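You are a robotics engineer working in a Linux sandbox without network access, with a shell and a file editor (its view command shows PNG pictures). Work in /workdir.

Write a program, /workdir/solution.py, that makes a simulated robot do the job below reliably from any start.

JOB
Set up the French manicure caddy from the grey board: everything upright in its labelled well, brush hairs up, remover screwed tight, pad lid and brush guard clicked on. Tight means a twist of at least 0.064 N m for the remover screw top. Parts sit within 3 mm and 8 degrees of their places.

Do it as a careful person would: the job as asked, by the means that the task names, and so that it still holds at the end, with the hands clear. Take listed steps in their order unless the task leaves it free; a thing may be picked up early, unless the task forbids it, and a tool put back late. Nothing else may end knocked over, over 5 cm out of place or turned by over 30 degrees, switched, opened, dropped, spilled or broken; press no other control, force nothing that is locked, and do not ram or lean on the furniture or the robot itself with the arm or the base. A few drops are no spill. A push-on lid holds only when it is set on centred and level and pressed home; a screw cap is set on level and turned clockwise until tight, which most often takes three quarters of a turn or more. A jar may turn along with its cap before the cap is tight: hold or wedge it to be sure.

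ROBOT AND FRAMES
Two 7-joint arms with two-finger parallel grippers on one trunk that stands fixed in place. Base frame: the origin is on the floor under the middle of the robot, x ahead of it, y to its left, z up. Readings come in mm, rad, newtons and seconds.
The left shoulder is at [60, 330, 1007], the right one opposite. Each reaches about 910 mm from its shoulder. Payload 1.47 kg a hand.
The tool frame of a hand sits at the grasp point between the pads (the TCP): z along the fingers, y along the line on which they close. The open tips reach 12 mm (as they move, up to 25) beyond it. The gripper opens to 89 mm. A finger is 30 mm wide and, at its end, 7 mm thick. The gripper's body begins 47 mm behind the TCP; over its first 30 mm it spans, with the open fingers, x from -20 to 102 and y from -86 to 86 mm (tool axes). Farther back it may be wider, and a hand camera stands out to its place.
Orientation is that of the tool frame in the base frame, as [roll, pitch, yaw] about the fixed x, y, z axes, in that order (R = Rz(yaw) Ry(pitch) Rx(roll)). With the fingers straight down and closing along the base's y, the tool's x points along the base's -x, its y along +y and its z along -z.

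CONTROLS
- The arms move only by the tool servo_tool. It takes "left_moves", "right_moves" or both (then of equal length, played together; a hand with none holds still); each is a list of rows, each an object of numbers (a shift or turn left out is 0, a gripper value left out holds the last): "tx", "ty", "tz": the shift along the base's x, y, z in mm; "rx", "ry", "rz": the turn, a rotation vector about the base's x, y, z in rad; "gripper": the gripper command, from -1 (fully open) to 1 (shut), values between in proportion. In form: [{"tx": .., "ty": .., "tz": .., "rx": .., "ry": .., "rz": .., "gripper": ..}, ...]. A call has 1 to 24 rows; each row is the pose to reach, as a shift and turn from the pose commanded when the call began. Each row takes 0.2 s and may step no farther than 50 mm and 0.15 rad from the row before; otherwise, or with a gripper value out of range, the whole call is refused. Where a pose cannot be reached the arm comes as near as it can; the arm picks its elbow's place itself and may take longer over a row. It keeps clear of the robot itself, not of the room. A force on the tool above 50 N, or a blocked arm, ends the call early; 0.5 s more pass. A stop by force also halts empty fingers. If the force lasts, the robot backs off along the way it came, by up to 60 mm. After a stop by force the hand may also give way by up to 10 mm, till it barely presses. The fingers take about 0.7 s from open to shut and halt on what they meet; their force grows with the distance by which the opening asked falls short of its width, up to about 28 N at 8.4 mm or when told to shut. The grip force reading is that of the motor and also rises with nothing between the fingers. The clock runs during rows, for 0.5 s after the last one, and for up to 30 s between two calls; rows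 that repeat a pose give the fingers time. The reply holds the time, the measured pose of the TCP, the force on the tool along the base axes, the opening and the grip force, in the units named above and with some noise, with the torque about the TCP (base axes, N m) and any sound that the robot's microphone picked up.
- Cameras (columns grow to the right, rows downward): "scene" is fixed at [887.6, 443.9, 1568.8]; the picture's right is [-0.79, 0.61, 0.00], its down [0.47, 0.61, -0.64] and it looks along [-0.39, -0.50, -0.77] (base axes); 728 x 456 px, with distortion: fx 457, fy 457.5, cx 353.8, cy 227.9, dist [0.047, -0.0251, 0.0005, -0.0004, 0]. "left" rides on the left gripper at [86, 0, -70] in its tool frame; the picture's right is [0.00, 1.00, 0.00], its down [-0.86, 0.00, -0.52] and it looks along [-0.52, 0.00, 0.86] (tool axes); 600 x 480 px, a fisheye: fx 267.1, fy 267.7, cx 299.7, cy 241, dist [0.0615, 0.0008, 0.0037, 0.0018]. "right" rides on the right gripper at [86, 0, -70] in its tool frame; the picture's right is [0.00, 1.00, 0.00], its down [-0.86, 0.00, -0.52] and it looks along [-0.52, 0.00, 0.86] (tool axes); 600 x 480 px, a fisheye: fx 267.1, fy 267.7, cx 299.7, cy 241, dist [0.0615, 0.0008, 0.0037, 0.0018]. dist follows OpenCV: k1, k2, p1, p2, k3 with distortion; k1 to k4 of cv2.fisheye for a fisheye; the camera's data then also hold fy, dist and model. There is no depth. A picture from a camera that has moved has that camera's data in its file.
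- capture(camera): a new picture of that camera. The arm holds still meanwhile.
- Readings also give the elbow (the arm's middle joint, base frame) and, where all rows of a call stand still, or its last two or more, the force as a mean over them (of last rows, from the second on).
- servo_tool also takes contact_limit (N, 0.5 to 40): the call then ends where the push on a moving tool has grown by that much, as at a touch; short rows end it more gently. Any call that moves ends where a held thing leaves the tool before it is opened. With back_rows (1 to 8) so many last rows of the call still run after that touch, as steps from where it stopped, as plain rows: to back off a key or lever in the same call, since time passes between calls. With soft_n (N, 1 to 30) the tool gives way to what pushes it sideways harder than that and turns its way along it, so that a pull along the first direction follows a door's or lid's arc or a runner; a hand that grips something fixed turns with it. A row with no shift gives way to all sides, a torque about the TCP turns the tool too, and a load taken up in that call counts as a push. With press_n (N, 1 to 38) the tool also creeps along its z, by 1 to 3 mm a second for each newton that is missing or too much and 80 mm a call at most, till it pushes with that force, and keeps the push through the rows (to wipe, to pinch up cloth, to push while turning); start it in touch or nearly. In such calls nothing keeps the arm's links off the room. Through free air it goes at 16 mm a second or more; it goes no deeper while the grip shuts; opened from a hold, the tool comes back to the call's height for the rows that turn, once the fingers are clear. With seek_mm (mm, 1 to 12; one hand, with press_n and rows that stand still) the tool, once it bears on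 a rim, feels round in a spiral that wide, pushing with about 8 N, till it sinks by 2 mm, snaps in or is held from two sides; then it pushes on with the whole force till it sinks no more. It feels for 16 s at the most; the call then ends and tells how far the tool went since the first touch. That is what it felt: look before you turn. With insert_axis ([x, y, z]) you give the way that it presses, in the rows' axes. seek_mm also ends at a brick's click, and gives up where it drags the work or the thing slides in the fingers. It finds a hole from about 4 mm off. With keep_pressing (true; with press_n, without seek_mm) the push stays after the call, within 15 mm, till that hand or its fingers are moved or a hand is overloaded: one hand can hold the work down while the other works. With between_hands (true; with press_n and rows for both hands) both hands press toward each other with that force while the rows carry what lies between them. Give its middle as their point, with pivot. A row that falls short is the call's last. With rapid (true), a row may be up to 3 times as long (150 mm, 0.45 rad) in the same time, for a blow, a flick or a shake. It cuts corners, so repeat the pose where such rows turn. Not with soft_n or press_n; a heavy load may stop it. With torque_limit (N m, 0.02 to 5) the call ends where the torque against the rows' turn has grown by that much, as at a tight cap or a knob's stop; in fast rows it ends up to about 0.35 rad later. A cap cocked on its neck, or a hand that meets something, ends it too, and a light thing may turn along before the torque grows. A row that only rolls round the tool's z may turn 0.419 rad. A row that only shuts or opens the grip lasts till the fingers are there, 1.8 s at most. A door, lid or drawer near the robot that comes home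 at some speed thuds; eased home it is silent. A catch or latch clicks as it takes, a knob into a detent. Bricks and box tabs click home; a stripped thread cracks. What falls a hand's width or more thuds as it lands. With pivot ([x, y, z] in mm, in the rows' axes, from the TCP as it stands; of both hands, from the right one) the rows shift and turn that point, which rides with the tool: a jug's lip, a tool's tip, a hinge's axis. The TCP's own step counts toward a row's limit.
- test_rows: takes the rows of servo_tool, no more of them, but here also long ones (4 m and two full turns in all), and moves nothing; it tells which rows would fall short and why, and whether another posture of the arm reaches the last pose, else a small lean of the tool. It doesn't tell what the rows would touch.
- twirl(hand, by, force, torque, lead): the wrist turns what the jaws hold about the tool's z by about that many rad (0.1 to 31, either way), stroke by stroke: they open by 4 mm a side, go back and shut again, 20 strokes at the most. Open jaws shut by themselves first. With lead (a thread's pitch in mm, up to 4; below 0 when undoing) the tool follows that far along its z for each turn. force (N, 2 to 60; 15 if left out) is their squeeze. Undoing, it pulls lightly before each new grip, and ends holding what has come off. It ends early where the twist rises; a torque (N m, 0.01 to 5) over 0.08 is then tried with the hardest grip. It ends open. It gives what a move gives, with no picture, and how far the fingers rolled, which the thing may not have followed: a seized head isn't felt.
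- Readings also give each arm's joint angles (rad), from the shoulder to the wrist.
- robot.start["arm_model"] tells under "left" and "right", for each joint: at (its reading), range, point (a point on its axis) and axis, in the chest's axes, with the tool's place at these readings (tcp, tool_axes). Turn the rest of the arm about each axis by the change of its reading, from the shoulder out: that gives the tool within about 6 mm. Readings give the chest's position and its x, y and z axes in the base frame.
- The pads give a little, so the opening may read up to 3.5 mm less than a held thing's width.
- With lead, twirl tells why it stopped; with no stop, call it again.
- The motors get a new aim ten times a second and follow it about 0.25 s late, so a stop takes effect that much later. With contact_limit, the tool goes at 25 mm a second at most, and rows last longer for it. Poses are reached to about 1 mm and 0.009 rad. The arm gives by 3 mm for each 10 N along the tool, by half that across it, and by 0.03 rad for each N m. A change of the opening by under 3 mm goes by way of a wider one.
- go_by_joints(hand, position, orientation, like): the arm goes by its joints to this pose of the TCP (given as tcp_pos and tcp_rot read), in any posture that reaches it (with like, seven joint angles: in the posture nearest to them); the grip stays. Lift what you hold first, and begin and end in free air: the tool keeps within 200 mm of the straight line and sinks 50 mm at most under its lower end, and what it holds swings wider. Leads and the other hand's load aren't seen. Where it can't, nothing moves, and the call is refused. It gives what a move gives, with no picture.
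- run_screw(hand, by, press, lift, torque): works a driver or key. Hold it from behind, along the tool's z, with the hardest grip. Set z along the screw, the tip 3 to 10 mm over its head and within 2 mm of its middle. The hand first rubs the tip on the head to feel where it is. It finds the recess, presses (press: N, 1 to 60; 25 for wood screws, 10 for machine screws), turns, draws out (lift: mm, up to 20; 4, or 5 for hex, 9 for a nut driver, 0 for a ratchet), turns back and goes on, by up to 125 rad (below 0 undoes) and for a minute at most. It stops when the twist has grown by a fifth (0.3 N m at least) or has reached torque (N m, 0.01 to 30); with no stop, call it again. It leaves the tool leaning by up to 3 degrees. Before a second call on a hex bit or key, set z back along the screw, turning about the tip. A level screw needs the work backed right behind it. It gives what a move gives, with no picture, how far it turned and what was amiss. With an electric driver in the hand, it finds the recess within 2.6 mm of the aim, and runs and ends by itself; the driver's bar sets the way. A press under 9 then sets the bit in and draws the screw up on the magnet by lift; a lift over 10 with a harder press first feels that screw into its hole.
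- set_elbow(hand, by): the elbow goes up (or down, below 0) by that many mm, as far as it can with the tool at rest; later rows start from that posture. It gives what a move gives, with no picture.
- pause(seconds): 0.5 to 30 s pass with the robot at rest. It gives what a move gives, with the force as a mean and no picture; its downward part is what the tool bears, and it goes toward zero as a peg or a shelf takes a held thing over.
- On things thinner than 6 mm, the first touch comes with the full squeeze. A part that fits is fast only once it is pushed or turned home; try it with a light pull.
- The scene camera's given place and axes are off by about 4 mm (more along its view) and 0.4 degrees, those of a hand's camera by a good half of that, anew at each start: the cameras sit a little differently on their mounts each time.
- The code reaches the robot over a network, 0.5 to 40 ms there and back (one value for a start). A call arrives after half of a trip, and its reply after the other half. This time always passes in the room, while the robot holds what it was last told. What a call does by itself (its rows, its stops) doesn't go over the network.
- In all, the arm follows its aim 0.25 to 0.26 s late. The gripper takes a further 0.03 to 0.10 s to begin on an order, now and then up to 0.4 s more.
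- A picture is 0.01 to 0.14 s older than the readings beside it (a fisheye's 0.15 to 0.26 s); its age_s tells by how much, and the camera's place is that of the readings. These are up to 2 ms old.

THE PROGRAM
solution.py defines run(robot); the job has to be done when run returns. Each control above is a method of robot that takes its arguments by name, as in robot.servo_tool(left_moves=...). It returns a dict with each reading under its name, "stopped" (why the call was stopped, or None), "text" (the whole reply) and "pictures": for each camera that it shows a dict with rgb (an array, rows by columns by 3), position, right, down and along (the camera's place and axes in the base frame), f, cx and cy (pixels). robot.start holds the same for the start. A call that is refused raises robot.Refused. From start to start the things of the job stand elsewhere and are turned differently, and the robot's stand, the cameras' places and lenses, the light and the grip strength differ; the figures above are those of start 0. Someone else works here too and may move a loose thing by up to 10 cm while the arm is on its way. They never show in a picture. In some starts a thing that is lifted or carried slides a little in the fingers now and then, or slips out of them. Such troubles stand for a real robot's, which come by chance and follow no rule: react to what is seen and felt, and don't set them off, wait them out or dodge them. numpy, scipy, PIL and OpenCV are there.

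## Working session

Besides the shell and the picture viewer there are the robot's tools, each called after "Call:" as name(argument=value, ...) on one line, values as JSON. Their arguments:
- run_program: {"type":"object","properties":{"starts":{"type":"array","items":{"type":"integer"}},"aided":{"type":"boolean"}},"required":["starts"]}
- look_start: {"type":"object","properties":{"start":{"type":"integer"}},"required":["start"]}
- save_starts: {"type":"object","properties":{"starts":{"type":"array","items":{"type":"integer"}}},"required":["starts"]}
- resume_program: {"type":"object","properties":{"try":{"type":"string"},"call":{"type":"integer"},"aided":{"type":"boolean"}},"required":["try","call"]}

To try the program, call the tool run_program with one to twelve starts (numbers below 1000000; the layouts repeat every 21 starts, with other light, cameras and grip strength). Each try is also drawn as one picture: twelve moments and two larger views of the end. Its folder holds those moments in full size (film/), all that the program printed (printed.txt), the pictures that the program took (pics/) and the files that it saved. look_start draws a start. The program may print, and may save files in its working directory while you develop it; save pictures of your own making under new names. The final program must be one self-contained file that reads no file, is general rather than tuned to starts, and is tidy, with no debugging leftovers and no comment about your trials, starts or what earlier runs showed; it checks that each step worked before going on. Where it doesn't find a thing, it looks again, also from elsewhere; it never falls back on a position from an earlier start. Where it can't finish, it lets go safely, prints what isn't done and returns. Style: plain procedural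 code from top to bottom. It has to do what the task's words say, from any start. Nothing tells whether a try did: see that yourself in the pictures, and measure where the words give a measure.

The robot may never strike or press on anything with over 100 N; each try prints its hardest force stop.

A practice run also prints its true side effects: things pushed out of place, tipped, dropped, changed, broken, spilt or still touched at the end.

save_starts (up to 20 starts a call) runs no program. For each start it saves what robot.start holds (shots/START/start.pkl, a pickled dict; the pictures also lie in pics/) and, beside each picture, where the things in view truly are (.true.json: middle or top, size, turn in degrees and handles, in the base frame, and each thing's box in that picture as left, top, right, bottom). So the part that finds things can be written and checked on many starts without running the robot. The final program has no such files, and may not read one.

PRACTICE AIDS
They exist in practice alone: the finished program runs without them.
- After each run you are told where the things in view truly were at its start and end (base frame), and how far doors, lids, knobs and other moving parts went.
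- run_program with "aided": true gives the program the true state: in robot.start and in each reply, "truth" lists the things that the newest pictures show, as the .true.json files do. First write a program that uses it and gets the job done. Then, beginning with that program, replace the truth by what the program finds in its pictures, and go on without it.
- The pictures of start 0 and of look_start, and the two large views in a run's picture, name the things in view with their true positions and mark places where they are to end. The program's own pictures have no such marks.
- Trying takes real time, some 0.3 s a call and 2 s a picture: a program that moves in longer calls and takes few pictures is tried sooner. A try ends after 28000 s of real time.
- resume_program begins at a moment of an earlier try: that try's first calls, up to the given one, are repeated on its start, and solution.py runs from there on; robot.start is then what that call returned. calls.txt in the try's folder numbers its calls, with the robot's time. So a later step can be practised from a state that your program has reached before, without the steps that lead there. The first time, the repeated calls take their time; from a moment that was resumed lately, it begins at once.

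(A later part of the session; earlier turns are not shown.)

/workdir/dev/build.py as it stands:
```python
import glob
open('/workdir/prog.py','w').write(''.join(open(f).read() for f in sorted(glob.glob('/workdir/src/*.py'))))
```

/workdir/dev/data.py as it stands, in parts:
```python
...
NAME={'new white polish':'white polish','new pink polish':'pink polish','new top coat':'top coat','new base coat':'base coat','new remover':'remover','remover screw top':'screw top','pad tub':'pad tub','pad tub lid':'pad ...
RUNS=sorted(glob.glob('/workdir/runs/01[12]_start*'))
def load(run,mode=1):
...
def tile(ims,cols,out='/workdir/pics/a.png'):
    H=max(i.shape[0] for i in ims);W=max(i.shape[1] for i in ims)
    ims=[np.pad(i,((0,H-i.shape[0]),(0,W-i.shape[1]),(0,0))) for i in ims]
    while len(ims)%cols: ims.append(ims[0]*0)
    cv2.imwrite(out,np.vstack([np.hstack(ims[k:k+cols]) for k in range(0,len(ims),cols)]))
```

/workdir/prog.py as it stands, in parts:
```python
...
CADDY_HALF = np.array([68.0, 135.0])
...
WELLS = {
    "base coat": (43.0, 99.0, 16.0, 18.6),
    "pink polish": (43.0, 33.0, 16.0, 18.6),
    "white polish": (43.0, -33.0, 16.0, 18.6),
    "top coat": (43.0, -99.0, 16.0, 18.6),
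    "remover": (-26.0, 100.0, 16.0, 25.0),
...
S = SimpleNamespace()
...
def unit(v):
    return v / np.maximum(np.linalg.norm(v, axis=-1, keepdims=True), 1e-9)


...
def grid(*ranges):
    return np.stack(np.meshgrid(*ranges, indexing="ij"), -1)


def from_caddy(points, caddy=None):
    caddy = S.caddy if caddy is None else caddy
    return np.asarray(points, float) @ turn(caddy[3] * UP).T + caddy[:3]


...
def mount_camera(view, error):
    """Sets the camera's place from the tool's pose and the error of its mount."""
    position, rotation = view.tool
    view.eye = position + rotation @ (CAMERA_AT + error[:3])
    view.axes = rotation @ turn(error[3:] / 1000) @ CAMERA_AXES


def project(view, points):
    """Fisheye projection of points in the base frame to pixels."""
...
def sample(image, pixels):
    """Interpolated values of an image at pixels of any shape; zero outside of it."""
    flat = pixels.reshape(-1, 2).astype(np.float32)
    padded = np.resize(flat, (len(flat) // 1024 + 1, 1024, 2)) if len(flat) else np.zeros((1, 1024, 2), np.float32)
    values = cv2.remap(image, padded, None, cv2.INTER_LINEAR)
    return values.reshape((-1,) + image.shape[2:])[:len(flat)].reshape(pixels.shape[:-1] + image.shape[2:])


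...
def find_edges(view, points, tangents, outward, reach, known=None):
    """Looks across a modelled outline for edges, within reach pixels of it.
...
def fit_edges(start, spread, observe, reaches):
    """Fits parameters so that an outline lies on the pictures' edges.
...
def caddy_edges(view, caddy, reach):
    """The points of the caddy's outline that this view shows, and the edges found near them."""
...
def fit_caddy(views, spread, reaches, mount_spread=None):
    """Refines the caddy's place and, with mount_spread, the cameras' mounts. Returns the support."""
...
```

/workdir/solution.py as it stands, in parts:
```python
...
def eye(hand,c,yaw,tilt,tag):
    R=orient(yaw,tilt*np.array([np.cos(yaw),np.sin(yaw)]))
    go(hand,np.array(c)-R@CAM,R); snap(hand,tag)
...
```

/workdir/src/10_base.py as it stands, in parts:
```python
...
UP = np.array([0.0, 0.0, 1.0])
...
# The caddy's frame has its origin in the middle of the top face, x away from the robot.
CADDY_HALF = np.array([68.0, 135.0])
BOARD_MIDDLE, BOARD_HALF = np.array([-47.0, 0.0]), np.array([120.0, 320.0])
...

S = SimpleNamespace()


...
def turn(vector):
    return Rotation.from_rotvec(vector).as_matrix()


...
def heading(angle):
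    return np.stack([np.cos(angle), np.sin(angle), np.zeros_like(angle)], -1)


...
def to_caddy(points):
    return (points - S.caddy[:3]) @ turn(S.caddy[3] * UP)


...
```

View /workdir/pics/a.png

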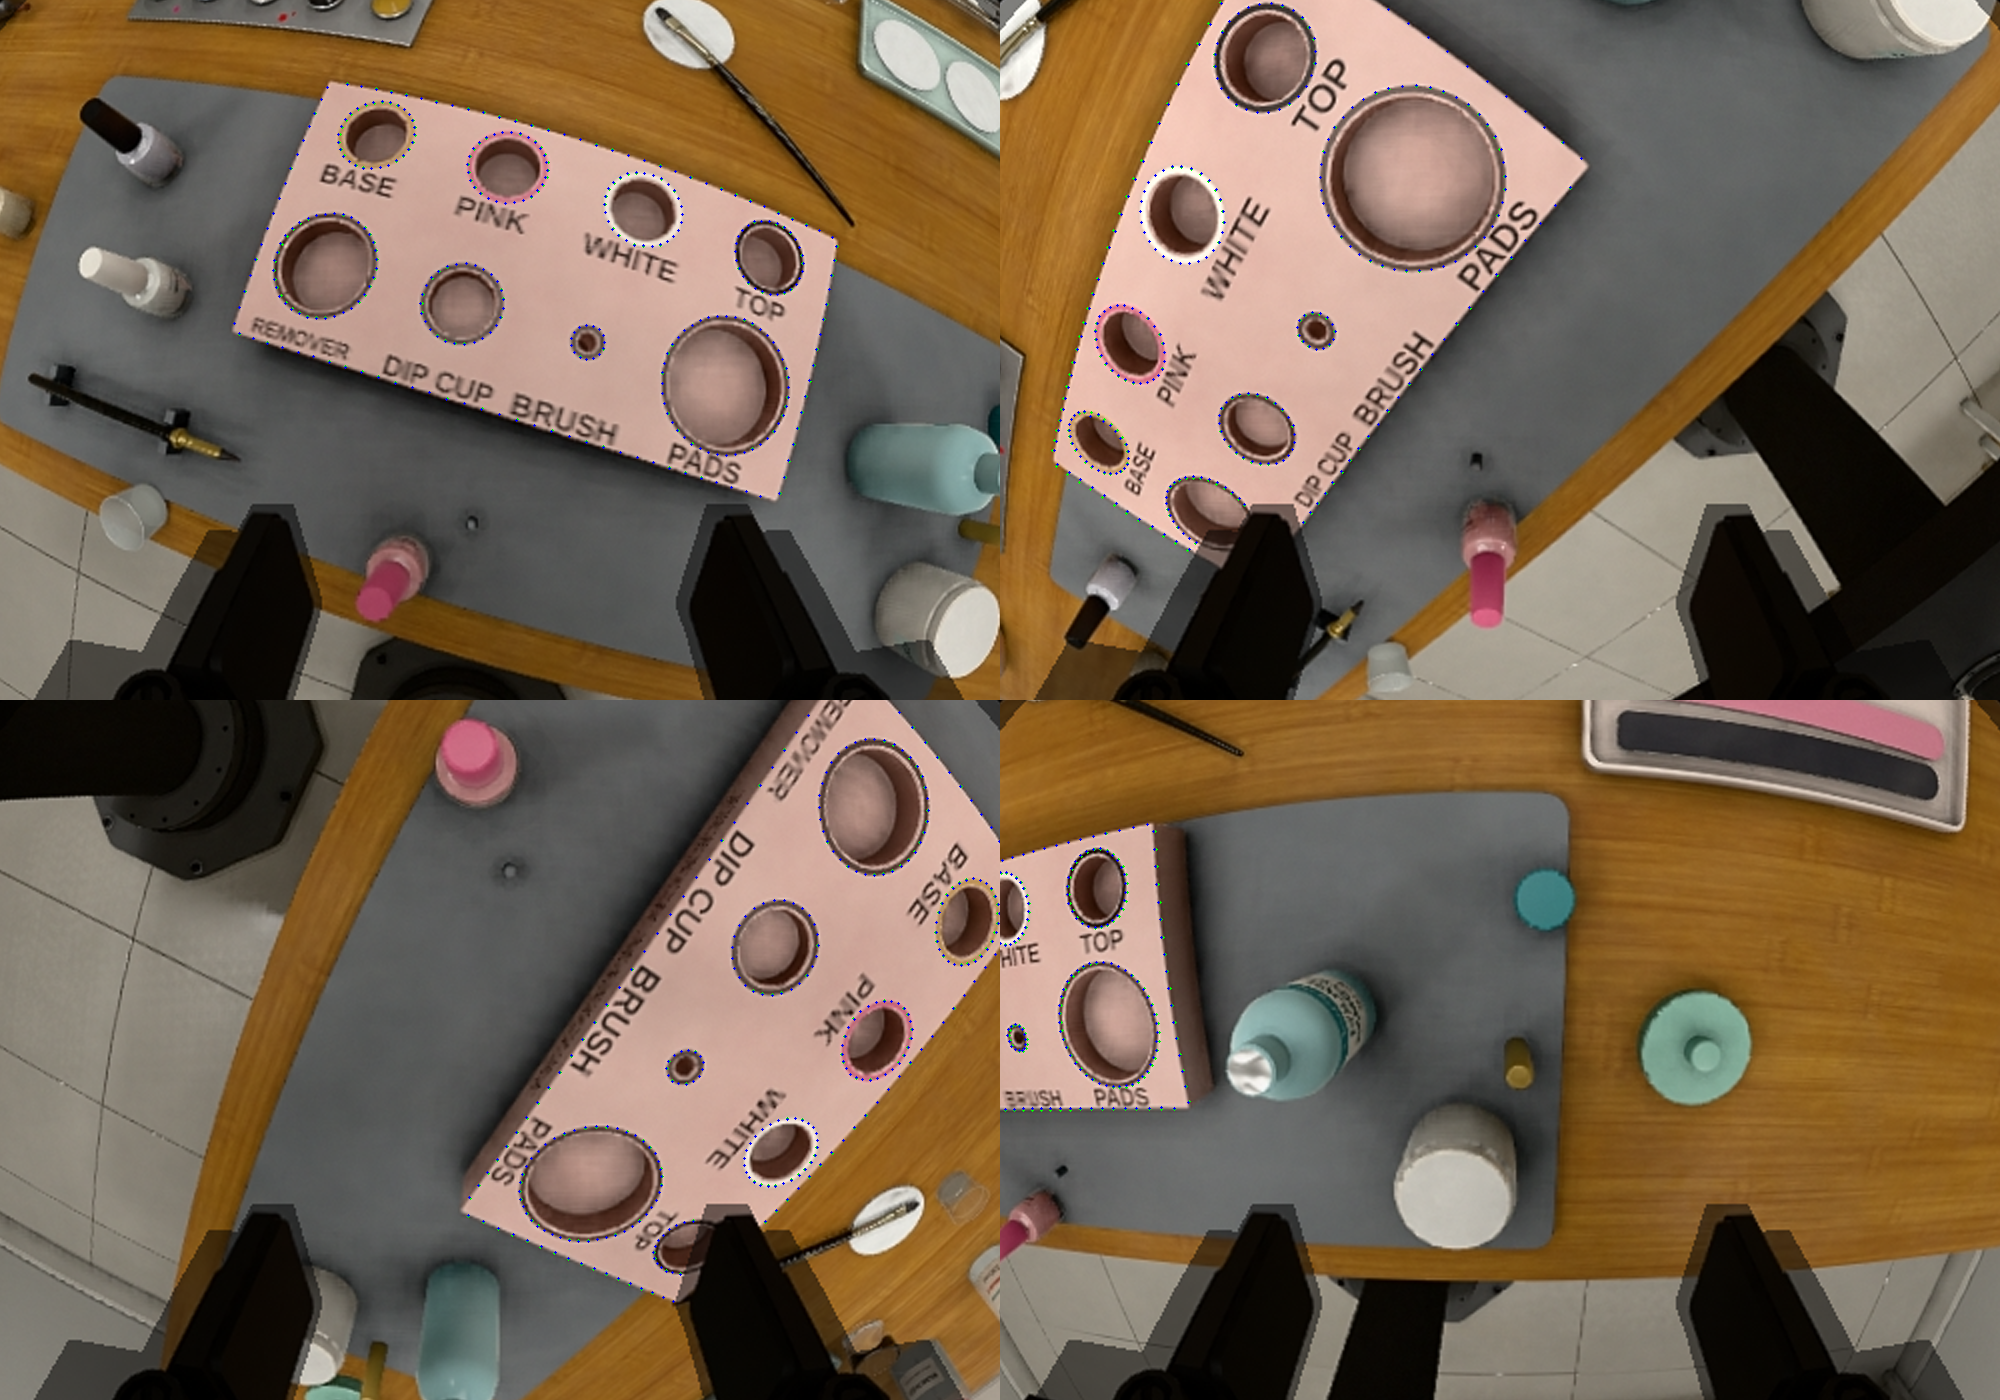

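```bash
cd /workdir/dev; cat >> data.py <<'E'
def calibrated(run):
    """views of a survey run with the cameras calibrated (cached)"""
    V,T=load(run,1); f=run+'/cal.pkl'
    if os.path.exists(f): S.caddy,S.mount=pickle.load(open(f,'rb'))
    else:
        S.caddy=np.r_[np.array(T['caddy block']['centre'])+[0,0,15],0]
        fit_caddy([v for v in V if v.tag in('cal','survey','overview')],np.array([5,5,5,.05]),(8,6,3,2,2),np.array([1,1,1,2,2,2.])*.5)
        pickle.dump((S.caddy,S.mount),open(f,'wb'))
    for v in V: mount_camera(v,S.mount[v.hand])
    return V,T
E
cat > t3.py <<'E'
from data import *
acc={n:[] for n in WELLS}; side=[[] for _ in range(4)]
for run in RUNS:
    V,T=calibrated(run); keep=S.caddy.copy(); cols=[]
    for v in V:
        S.caddy=keep.copy()
        if v.tag=='cal' and fit_caddy([v],np.array([2,2,2,.01]),(2,2))>.8:
            pts,f,n,ct=caddy_edges(v,S.caddy,2); P=from_caddy(pts); uv=project(v,P); r=((f-uv)*n).sum(1)
            J=np.stack([((project(v,P+e)-uv)*n).sum(1) for e in np.eye(3)[:2]],1)
            for name,(x,y,_,R) in WELLS.items():
                d=pts[:,:2]-[x,y]; m=(np.abs(np.linalg.norm(d,axis=1)-R)<.01)&(ct>.04)&(np.abs(r)<1.2)
                acc[name]+=list(np.c_[J[m],(J[m]*unit(d[m])).sum(1),r[m]])
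            for k,(ax,sg) in enumerate([(0,1),(0,-1),(1,1),(1,-1)]):
                m=(np.abs(pts[:,ax]-sg*CADDY_HALF[ax])<.01)&(np.abs(r)<1.2); side[k]+=list(r[m]/J[m,ax]*sg)
        S.caddy=keep
        def med(P):
            uv=project(v,from_caddy(P)).reshape(-1,2); ok=sample(v.free,uv)>.99
            return np.median(sample(v.image,uv[ok]),0) if ok.sum()>30 else np.full(3,np.nan)
        cols.append(np.r_[v.hand=='left',med(np.concatenate([grid(np.arange(-160,70,10),np.r_[-310:-170:10,170:310:10],[-30.]).reshape(-1,3),grid(np.arange(-160,-90,10),np.r_[-170:170:10],[-30.]).reshape(-1,3)])),med(grid(np.arange(-160,70,10),np.r_[-500:-330:10,330:500:10],[-36.])),med(grid([-60,-20,5,20,64],np.r_[-130:131:5],[0.]))])
    cols=np.array(cols)
    for h in (0,1):
        c=cols[cols[:,0]==h][:,1:]; print(run[-2:],h,np.nanmedian(c,0).round(),'spread',(np.nanstd(np.log(c),0)*100).round(), 'board/caddy',(100*np.nanstd(np.log(c[:,1]/c[:,7]))).round())
for n,a in acc.items():
    a=np.array(a); print(n,len(a),np.linalg.lstsq(a[:,:3],a[:,3],rcond=None)[0])
print([np.median(s).round(2) for s in side])
E
python3 t3.py 2>&1 | grep -v Warn
```

```text
21 0 [114. 118. 118. 151. 104.  38. 223. 189. 177.] spread [ 6.  7.  7.  5.  7. 21.  8.  5.  5.] board/caddy 7.0
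21 1 [123. 128. 127. 178. 125.  55. 225. 189. 175.] spread [ 7.  8.  8.  5.  5. 14.  6.  6.  6.] board/caddy 6.0
22 0 [ 81.  82.  81. 132.  86.  25. 177. 141. 128.] spread [ 8.  8.  8.  6.  7. 18.  8.  9.  8.] board/caddy 5.0
22 1 [ 97.  93.  87. 147.  93.  30. 209. 164. 144.] spread [ 7.  7.  7.  7.  7. 15.  8.  8.  9.] board/caddy 8.0
23 0 [ 99. 112. 121. 144. 107.  49. 206. 183. 182.] spread [ 7.  7.  7.  7.  5. 18. 10.  9.  9.] board/caddy 5.0
23 1 [ 92.  95.  96. 132.  91.  38. 192. 158. 149.] spread [ 6.  6.  6.  7.  7. 17. 11. 11. 11.] board/caddy 8.0
25 0 [ 99.  99.  99. 141.  96.  35. 208. 170. 157.] spread [ 6.  6.  6.  4.  4. 11.  5.  5.  5.] board/caddy 5.0
25 1 [102. 104. 102. 151. 104.  37. 219. 181. 166.] spread [ 6.  6.  6.  7. 10. 37.  8.  8.  8.] board/caddy 5.0
26 0 [122. 126. 125. 176. 123.  52. 245. 206. 191.] spread [ 6.  6.  6.  5.  5. 14.  3.  4.  4.] board/caddy 5.0
26 1 [124. 126. 123. 178. 125.  52. 248. 208. 191.] spread [ 5.  5.  5.  8.  8. 28.  6.  7.  7.] board/caddy 4.0
27 0 [ 79.  82.  78. 122.  82.  22. 178. 148. 134.] spread [10. 10. 11.  8. 12. 40.  7.  7.  8.] board/caddy 8.0
27 1 [ 80.  80.  76. 135.  91.  26. 184. 151. 136.] spread [ 8.  9.  9.  5.  5. 14. 10. 11. 11.] board/caddy 10.0
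28 0 [113. 118. 115. 160. 114.  44. 228. 193. 178.] spread [ 9.  8.  9.  6.  7. 19.  6.  7.  7.] board/caddy 6.0
28 1 [120. 117. 111. 168. 112.  43. 238. 191. 170.] spread [ 6.  6.  6.  5.  8. 31.  6.  7.  7.] board/caddy 7.0
29 0 [ 94.  96. 100. 139.  95.  35. 188. 154. 145.] spread [ 7.  7.  7.  7.  8. 35.  9. 10.  9.] board/caddy 8.0
29 1 [ 78.  81.  86. 116.  79.  28. 166. 139. 135.] spread [ 7.  7.  6.  5.  6. 15.  6.  6.  6.] board/caddy 7.0
base coat 2075 [0.1  0.15 0.02]
pink polish 2175 [ 0.03  0.05 -0.04]
white polish 2210 [ 0.1  -0.03  0.18]
top coat 2190 [ 0.08 -0.12 -0.  ]
remover 2809 [-0.    0.1   0.13]
dip cup 2160 [-0.01  0.04  0.08]
brush 1200 [-0.01 -0.04  0.01]
pad tub 3431 [ 0.   -0.11  0.11]
[np.float64(-0.33), np.float64(-0.09), np.float64(-0.47), np.float64(-0.53)]
```

```bash
cd /workdir; sed -i 's/CADDY_HALF = np.array(\[68.0, 135.0\])/CADDY_HALF = np.array([67.8, 134.6])/' src/10_base.py
python3 - <<'E'
s=open('/workdir/src/10_base.py').read()
s=s.replace('''S = SimpleNamespace()
''','''
def polish_profile(fill, cap):
    return [(4, 0, fill), (4, 12.8, fill), (31, 12.8, fill), (35, 8.8, None), (37, 8.5, cap), (69, 7.3, cap), (69, 0, None)]


# Outlines from foot to top: height, radius, and the colour from there to the next corner.
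PROFILES = {
    "base coat": polish_profile("cream", "ochre"),
    "pink polish": polish_profile("rose", "magenta"),
    "white polish": polish_profile("white", "white"),
    "top coat": polish_profile("lilac", "black"),
    "remover": [(0, 0, "sky"), (0, 20.5, "sky"), (70, 21, "sky"), (78, 18, "sky"), (85, 10.5, "sky"), (98, 10.5, None), (98, 0, None)],
    "dip cup": [(0, 0, "frost"), (0, 12.5, "frost"), (25, 15, "frost"), (25, 0, None)],
    "pad tub": [(0, 0, "white"), (0, 28, "white"), (42, 28, "white"), (44, 26.5, "white"), (52, 26.5, "white"), (52, 0, None)],
    "brush": [(0, 0, "black"), (0, 3.6, "black"), (112, 3.6, "gold"), (112, 5, "gold"), (117, 5, "gold"), (117, 3.5, "gold"), (140, 2.8, "black"), (148, 2.5, "black"), (153, 0, None)],
    "screw top": [(0, 0, "teal"), (0, 13, "teal"), (18, 13, "teal"), (18, 0, None)],
    "pad lid": [(0, 0, "mint"), (0, 29.2, "mint"), (13.5, 29.2, "mint"), (13.5, 8, "mint"), (24.5, 8, "mint"), (24.5, 0, None)],
    "brush guard": [(0, 0, None), (0, 6, "gold"), (46, 6, "gold"), (46, 0, None)],
}

S = SimpleNamespace()
''')
open('/workdir/src/10_base.py','w').write(s)
E
cat > src/40_parts.py <<'E'


# ---------------------------------------------------------------- the parts

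def corners(name):
    return np.array([corner[:2] for corner in PROFILES[name]], float)


def length(name):
    return PROFILES[name][-1][0]


def across(axis):
    """Two directions square to an axis (or to each of many) and to each other."""
    first = unit(np.cross(axis, np.where(np.abs(axis[..., 2:]) < 0.7, UP, [1.0, 0.0, 0.0])))
    return first, np.cross(axis, first)


def inside(name, place, points, margin):
    """Which points lie in a part that is grown by margin."""
    heights, radii = corners(name)[1:-1].T
    offset = points - place[0]
    height = offset @ place[1]
    radius = np.sqrt(np.maximum((offset * offset).sum(-1) - height * height, 0))
    return ((height > heights[0] - margin) & (height < length(name) + margin)
            & (radius < np.interp(height, heights, radii) + margin))


def hidden(eye, points, places, margin=2.0):
    """Which points the parts at these places hide from an eye."""
    result = np.zeros(len(points), bool)
    rays = unit(eye - points)
    for name, (foot, axis) in places.items():
        size = np.hypot(length(name) / 2, corners(name)[:, 1].max()) + 2
        middle = foot + axis * length(name) / 2 - points
        nearest = (middle * rays).sum(1)
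        close = (middle * middle).sum(1) - nearest ** 2 < size ** 2
        steps = np.maximum(nearest[close, None] + np.arange(-size, size, 2), 1.0)
        on_rays = points[close, None] + steps[..., None] * rays[close, None]
        result[close] |= inside(name, (foot, axis), on_rays, margin).any(1)
    return result


def part_outline(name, place, eye):
    """The edges of a part that an eye sees: points, tangents and outward directions."""
    foot, axis = place
    shape, colours = corners(name), [corner[2] for corner in PROFILES[name]]
    eye_height = (eye - foot) @ axis
    eye_radius = np.linalg.norm(eye - foot - eye_height * axis) + 1e-6
    front = unit(eye - foot - eye_height * axis + 1e-6 * across(axis)[0])
    side = np.cross(axis, front)
    runs = np.diff(shape, axis=0)
    normals = unit(runs[:, ::-1] * [-1, 1])
    rows = []

    def facing(k, angles):
        return (normals[k, 0] * (eye_height - shape[k, 0])
                + normals[k, 1] * (eye_radius * np.cos(angles) - shape[k, 1])) > 0

    for k, (height, radius) in enumerate(shape[:-1]):
        if runs[k, 0] > 2.5:
            cosine = (radius - normals[k, 0] / normals[k, 1] * (eye_height - height)) / eye_radius
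            for angle in np.arccos(cosine) * np.array([1, -1]) if abs(cosine) < 0.97 else ():
                way = np.cos(angle) * front + np.sin(angle) * side
                run = runs[k, 0] * axis + runs[k, 1] * way
                count = int(np.linalg.norm(run) * np.linalg.norm(np.cross(unit(run), unit(eye - foot))) / 3) + 1
                rows += [(foot + height * axis + radius * way + run * (i + 0.5) / count, unit(run), way)
                         for i in range(count)]
        if k > 0:
            angles = np.linspace(0, 2 * np.pi, int(radius * 1.6) + 4, endpoint=False)
            below, above = facing(k - 1, angles), facing(k, angles)
            convex = runs[k - 1, 1] * runs[k, 0] > runs[k - 1, 0] * runs[k, 1]
            sharp = normals[k - 1] @ normals[k] < 0.4 or colours[k] not in (colours[k - 1], None)
            for angle in angles[((below != above) & convex) | (below & above & sharp)]:
                way = np.cos(angle) * front + np.sin(angle) * side
                rows.append((foot + height * axis + radius * way, np.cross(axis, way), way))
    points, tangents, outward = (np.array(column) for column in zip(*rows))
    seen = ~hidden(eye, points, {name: place}, -0.4)
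    return points[seen], tangents[seen], outward[seen]


def fit_part(name, place, views, shift=5.0, tilt=0.2, reaches=(4, 3, 2, 2)):
    """Refines a part's place on the edges in the views. Returns the place and its support.

    shift (one number, or three along the base's axes) and tilt tell how far it may be off.
    """
    others = {other: where for other, where in S.places.items() if other != name}
    middle = place[0] + place[1] * length(name) / 2
    first, second = across(place[1])

    def motion(x):
        return middle + x[:3], turn(x[3] * first + x[4] * second)

    def placed(x):
        centre, rotation = motion(x)
        return centre + rotation @ (place[0] - middle), rotation @ place[1]

    def observe(x, reach):
        centre, rotation = motion(x)
        seen, edges = [], []
        for view in views:
            points, tangents, outward = part_outline(name, placed(x), view.eye)
            keep = (sample(view.free, project(view, points)) > 0.99) & ~hidden(view.eye, points, others)
            keep &= ~in_caddy(view.eye, points)
            if keep.any():
                seen.append((view, (points[keep] - centre) @ rotation))
                edges.append(find_edges(view, points[keep], tangents[keep], outward[keep], reach))

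        def predict(y):
            centre, rotation = motion(y)
            return np.concatenate([project(view, centre + points @ rotation.T) for view, points in seen])
        return [predict] + ([np.concatenate(column) for column in zip(*edges)] or [[], [], []])

    x, support = fit_edges(np.zeros(5), np.r_[np.ones(3) * shift, tilt, tilt] / 3, observe, reaches)
    return placed(x), support


def in_caddy(eye, points):
    """Which points lie down in a well or behind the caddy, as seen from an eye."""
    low, eye = to_caddy(points), to_caddy(eye)
    on_top = low + (eye - low) * (-low[:, 2:] / np.maximum(eye[2] - low[:, 2:], 1))
    return (low[:, 2] < 0.5) & (np.abs(on_top[:, :2]) < CADDY_HALF + 1).all(1)
E
cat >> dev/data.py <<'E'
def true_places(run,V,T):
    """places fitted from the truth's centres (cached)"""
    f=run+'/places.pkl'
    if os.path.exists(f): return pickle.load(open(f,'rb'))
    out={}
    for n in PROFILES:
        t=T[n]; c=np.array(t['centre']); tl=np.radians(t['tilt'])
        near=[v for v in V if np.linalg.norm(v.eye-c)<330 and sample(v.free,project(v,c[None]))[0]>.9]
        best=(None,-1)
        for a in (np.arange(24)*np.pi/12 if tl>.05 else [0.]):
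            ax=np.sin(tl)*heading(np.float64(a))+np.cos(tl)*UP
            p=fit_part(n,(c-ax*length(n)/2,ax),near[-4:],1.,.15,(3,2))
            if p[1]>best[1]: best=p
        out[n]=fit_part(n,best[0],near,3.,.1)[0]
    pickle.dump(out,open(f,'wb')); return out
def crop(v,n,place,size=200,span=None,dots=True,gamma=.8):
    c=place[0]+place[1]*length(n)/2; u=project(v,c); P,Tn,O=part_outline(n,place,v.eye); uv=project(v,P)
    h=span or np.abs(uv-u).max()+7; k=size/2/h
    M=np.array([[k,0,size/2-k*u[0]],[0,k,size/2-k*u[1]]])
    im=cv2.warpAffine(np.uint8(255*(np.clip(v.image[...,::-1],0,255)/255)**gamma),M,(size,size),flags=cv2.INTER_CUBIC)
    if dots:
        for q in (uv-u)*k+size/2:
            if 0<=q.min() and q.max()<size-1: cv2.circle(im,(int(round(q[0])),int(round(q[1]))),1,(0,255,0),-1)
    return im
E
cat > dev/t4.py <<'E'
from data import *
import time
ims={n:[] for n in PROFILES}; err={n:[] for n in PROFILES}
for run in RUNS:
    V,T=calibrated(run); t=time.time(); pl=true_places(run,V,T); S.places=pl
    for n in PROFILES:
        close=[v for v in V if v.tag[:2] in('A ','B ') and NAME[v.tag[2:]]==n]
        p,s=fit_part(n,pl[n],close)
        err[n].append(np.r_[p[0]+p[1]*length(n)/2-T[n]['centre'],np.degrees(np.arccos(p[1][2]))-T[n]['tilt'],s])
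        ims[n].append(crop(close[1],n,p,240))
for n in PROFILES:
    e=np.array(err[n]); print('%-13s'%n,e.mean(0),np.abs(e).max(0)[:4],e[:,4].min().round(2))
tile([i for n in ['base coat','pink polish','remover','dip cup','pad tub','brush guard'] for i in ims[n]],8)
E
cd dev; time python3 t4.py
```

```text
base coat     [ 0.07 -0.09 -0.99  0.56  0.65] [0.85 0.4  2.3  1.58] 0.59
pink polish   [-0.26 -0.26 -1.16  0.02  0.63] [1.1  0.48 2.57 1.75] 0.53
white polish  [ 0.23 -0.18 -0.54  0.14  0.65] [0.79 0.55 1.07 1.49] 0.56
top coat      [ 0.07 -0.2  -0.83  0.38  0.7 ] [1.08 0.6  1.29 1.59] 0.64
remover       [-0.22 -0.06 -2.1   1.06  0.54] [0.61 0.35 3.38 2.52] 0.41
dip cup       [ 0.99 -0.03  1.38  1.1   0.6 ] [1.34 0.59 2.17 3.87] 0.48
pad tub       [-0.35 -0.02 -1.24  1.03  0.55] [0.99 0.4  2.65 2.66] 0.46
brush         [-0.01  0.4   0.22  0.34  0.64] [0.91 0.61 2.32 1.39] 0.55
screw top     [ 0.03  0.01 -1.12  0.24  0.76] [1.16 0.28 1.61 0.63] 0.66
pad lid       [-0.35 -0.07 -2.62  0.91  0.64] [0.58 0.44 3.28 1.97] 0.58
brush guard   [ 0.07 -0.1   0.23  1.28  0.65] [0.8  0.32 1.05 1.73] 0.6
real	0m50.977s
user	0m50.057s
sys	0m0.782s
```

View /workdir/pics/a.png

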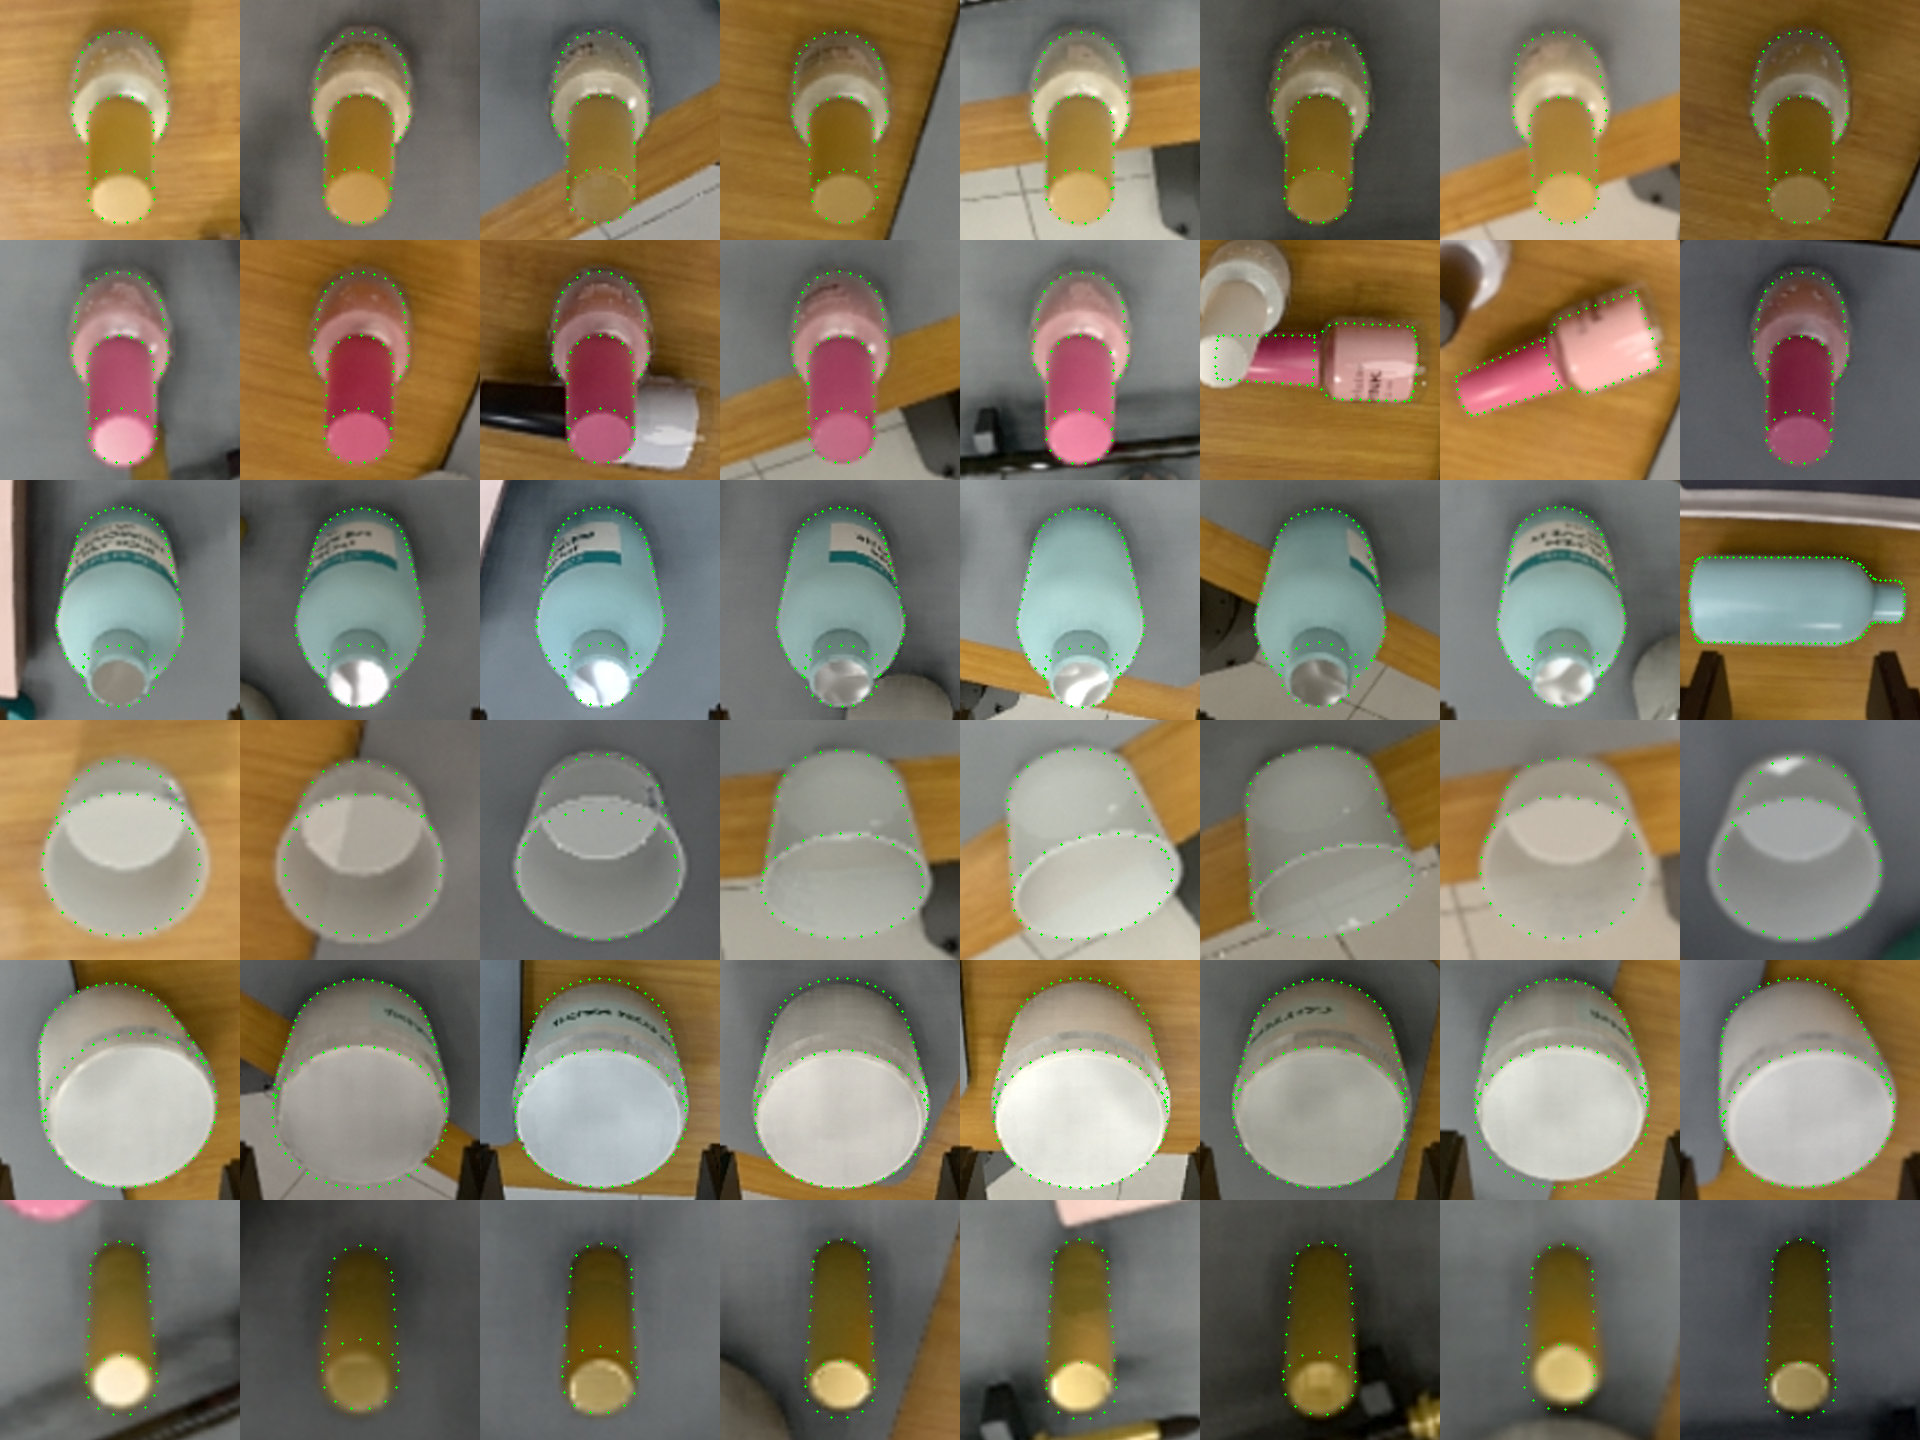

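```bash
cd /workdir; python3 - <<'E'
s=open('/workdir/src/10_base.py').read()
s=s.replace('''[(0, 0, "sky"), (0, 20.5, "sky"), (70, 21, "sky"), (78, 18, "sky"), (85, 10.5, "sky"), (98, 10.5, None), (98, 0, None)]''','''[(0, 0, "sky"), (0, 19, "sky"), (3, 21, "sky"), (71, 21, "sky"), (78, 17.5, "sky"), (85, 9, "sky"), (98, 9, None), (98, 0, None)]''')
s=s.replace('(25, 15, "frost")','(25, 15.7, "frost")')
s=s.replace('''[(0, 0, "white"), (0, 28, "white"), (42, 28''','''[(0, 0, "white"), (0, 26, "white"), (3, 28, "white"), (42, 28''')
s=s.replace('''(0, 29.2, "mint"), (13.5, 29.2, "mint"), (13.5, 8, "mint"), (24.5, 8, "mint"), (24.5, 0, None)''','''(0, 29.2, "mint"), (12.5, 29.2, "mint"), (12.5, 7.5, "mint"), (24, 7.5, "mint"), (24, 0, None)''')
open('/workdir/src/10_base.py','w').write(s)
E
cat > dev/t5.py <<'E'
from data import *
D=[]
for run in RUNS:
    V,T=calibrated(run); pl=true_places(run,V,T)
    for v in V: v.image=v.image.astype(np.uint8); v.free=v.free.astype(np.uint8)
    D.append((V,T,pl,S.caddy.copy()))
from copy import copy
def F(v): w=copy(v); w.image=v.image.astype(np.float32); w.free=v.free.astype(np.float32); return w
for group in [['base coat','pink polish','white polish','top coat']]+[[n] for n in list(PROFILES)[4:]]:
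  for it in range(4):
    C=corners(group[0]); K=len(C); H=np.zeros((2*K,2*K)); g=np.zeros(2*K); sup=[]
    for V,T,pl,cad in D:
      S.caddy=cad; S.places=pl
      for n in group:
        c=np.array(T[n]['centre']); near=[F(v) for v in V if np.linalg.norm(v.eye-c)<260 and sample(v.free,project(v,c[None]))[0]>.9][-8:]
        up=T[n]['tilt']<1
        p=(np.r_[pl[n][0][:2],T[n]['foot_top_z'][0]+cad[2]-796],UP) if up else pl[n]
        p,s=fit_part(n,p,near,np.array([3,3,.001]) if up else 3.,.0001 if up else .1,(2,2)); pl[n]=p; sup.append(s)
        rows=[]
        for v in near:
            P,Tn,O=part_outline(n,p,v.eye); k=(sample(v.free,project(v,P))>.99)&~hidden(v.eye,P,{m:q for m,q in pl.items() if m!=n})
            if not k.any(): continue
            P,Tn,O=P[k],Tn[k],O[k]; f,nr,ct=find_edges(v,P,Tn,O,2); uv=project(v,P); r=((f-uv)*nr).sum(1)
            d=lambda e:((project(v,P+e*.1)-uv)*nr).sum(1)*10
            hh=(P-p[0])@p[1]; q=np.c_[hh,np.linalg.norm(P-p[0]-hh[:,None]*p[1],axis=1)]
            run_=np.diff(C,axis=0); t=np.clip(((q[:,None]-C[:-1])*run_).sum(2)/(run_**2).sum(1),0,1)
            j=np.linalg.norm(C[:-1]+t[...,None]*run_-q[:,None],axis=2).argmin(1); i=np.arange(len(q)); t=t[i,j]
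            W=np.zeros((len(q),K)); W[i,j]=1-t; W[i,j+1]+=t
            N=[d(e) for e in np.eye(3)[:2 if up else 3]]
            if not up: N+=[d(np.cross(e,P-c)/30) for e in across(p[1])]
            w=np.clip(ct/.04,0,1)/(1+(r/.7)**2)
            rows.append(np.c_[W*d(p[1])[:,None],W*d(O)[:,None],np.array(N).T,r]*w[:,None])
        A=np.vstack(rows); N=A[:,2*K:-1]; A=A-N@np.linalg.lstsq(N,A,rcond=None)[0]
        H+=A[:,:2*K].T@A[:,:2*K]; g+=A[:,:2*K].T@A[:,-1]
    B=[]
    for h in np.unique(C[:,0]): B.append(np.r_[C[:,0]==h,np.zeros(K)])
    for k in range(1,K-1): B.append(np.r_[np.zeros(K),np.arange(K)==k])
    B=np.array(B,float).T; dx=B@np.linalg.solve(B.T@H@B+8*np.eye(B.shape[1]),B.T@g); C=C+dx.reshape(2,K).T
    for n in group: PROFILES[n]=[(round(float(a),2),round(float(b),2),o[2]) for (a,b),o in zip(C,PROFILES[n])]
  print(group[0],np.mean(sup).round(2),[(round(a,1),round(b,1)) for a,b,_ in PROFILES[group[0]]],flush=True)
ims=[]
for V,T,pl,cad in D[1:5]:
    for n in ['brush','pad lid','screw top','pad tub']:
        v=[F(v) for v in V if v.tag[:2]=='A ' and NAME[v.tag[2:]]==n][0]
        im=crop(v,n,pl[n],900 if n=='brush' else 300); ims.append(im[300:600] if n=='brush' else im)
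tile([np.hstack(ims[k:k+4]) for k in range(0,16,4)],1)
E
cd dev; time python3 t5.py
```

```text
base coat 0.65 [(4.9, 0.0), (4.9, 13.2), (29.6, 12.9), (35.1, 9.0), (35.6, 8.8), (68.7, 6.9), (68.7, 0.0)]
remover 0.69 [(0.3, 0.0), (0.3, 19.5), (3.4, 21.1), (68.7, 20.9), (77.2, 17.4), (84.5, 8.8), (97.3, 8.9), (97.3, 0.0)]
dip cup 0.78 [(0.8, 0.0), (0.8, 13.2), (25.0, 16.1), (25.0, 0.0)]
pad tub 0.65 [(0.1, 0.0), (0.1, 26.5), (2.1, 28.0), (42.6, 28.1), (44.0, 27.0), (51.2, 25.9), (51.2, 0.0)]
brush 0.67 [(0.3, 0.0), (0.3, 3.4), (111.6, 3.5), (111.6, 4.6), (116.9, 5.0), (116.9, 3.0), (139.8, 2.8), (148.3, 2.0), (153.2, 0.0)]
screw top 0.75 [(-0.2, 0.0), (-0.2, 13.1), (16.8, 12.8), (16.8, 0.0)]
pad lid 0.75 [(-0.5, 0.0), (-0.5, 28.8), (11.1, 28.9), (11.1, 7.5), (23.1, 7.4), (23.1, 0.0)]
brush guard 0.62 [(-0.1, 0.0), (-0.1, 6.0), (45.9, 5.6), (45.9, 0.0)]
real	0m37.213s
user	0m50.452s
sys	0m1.031s
```

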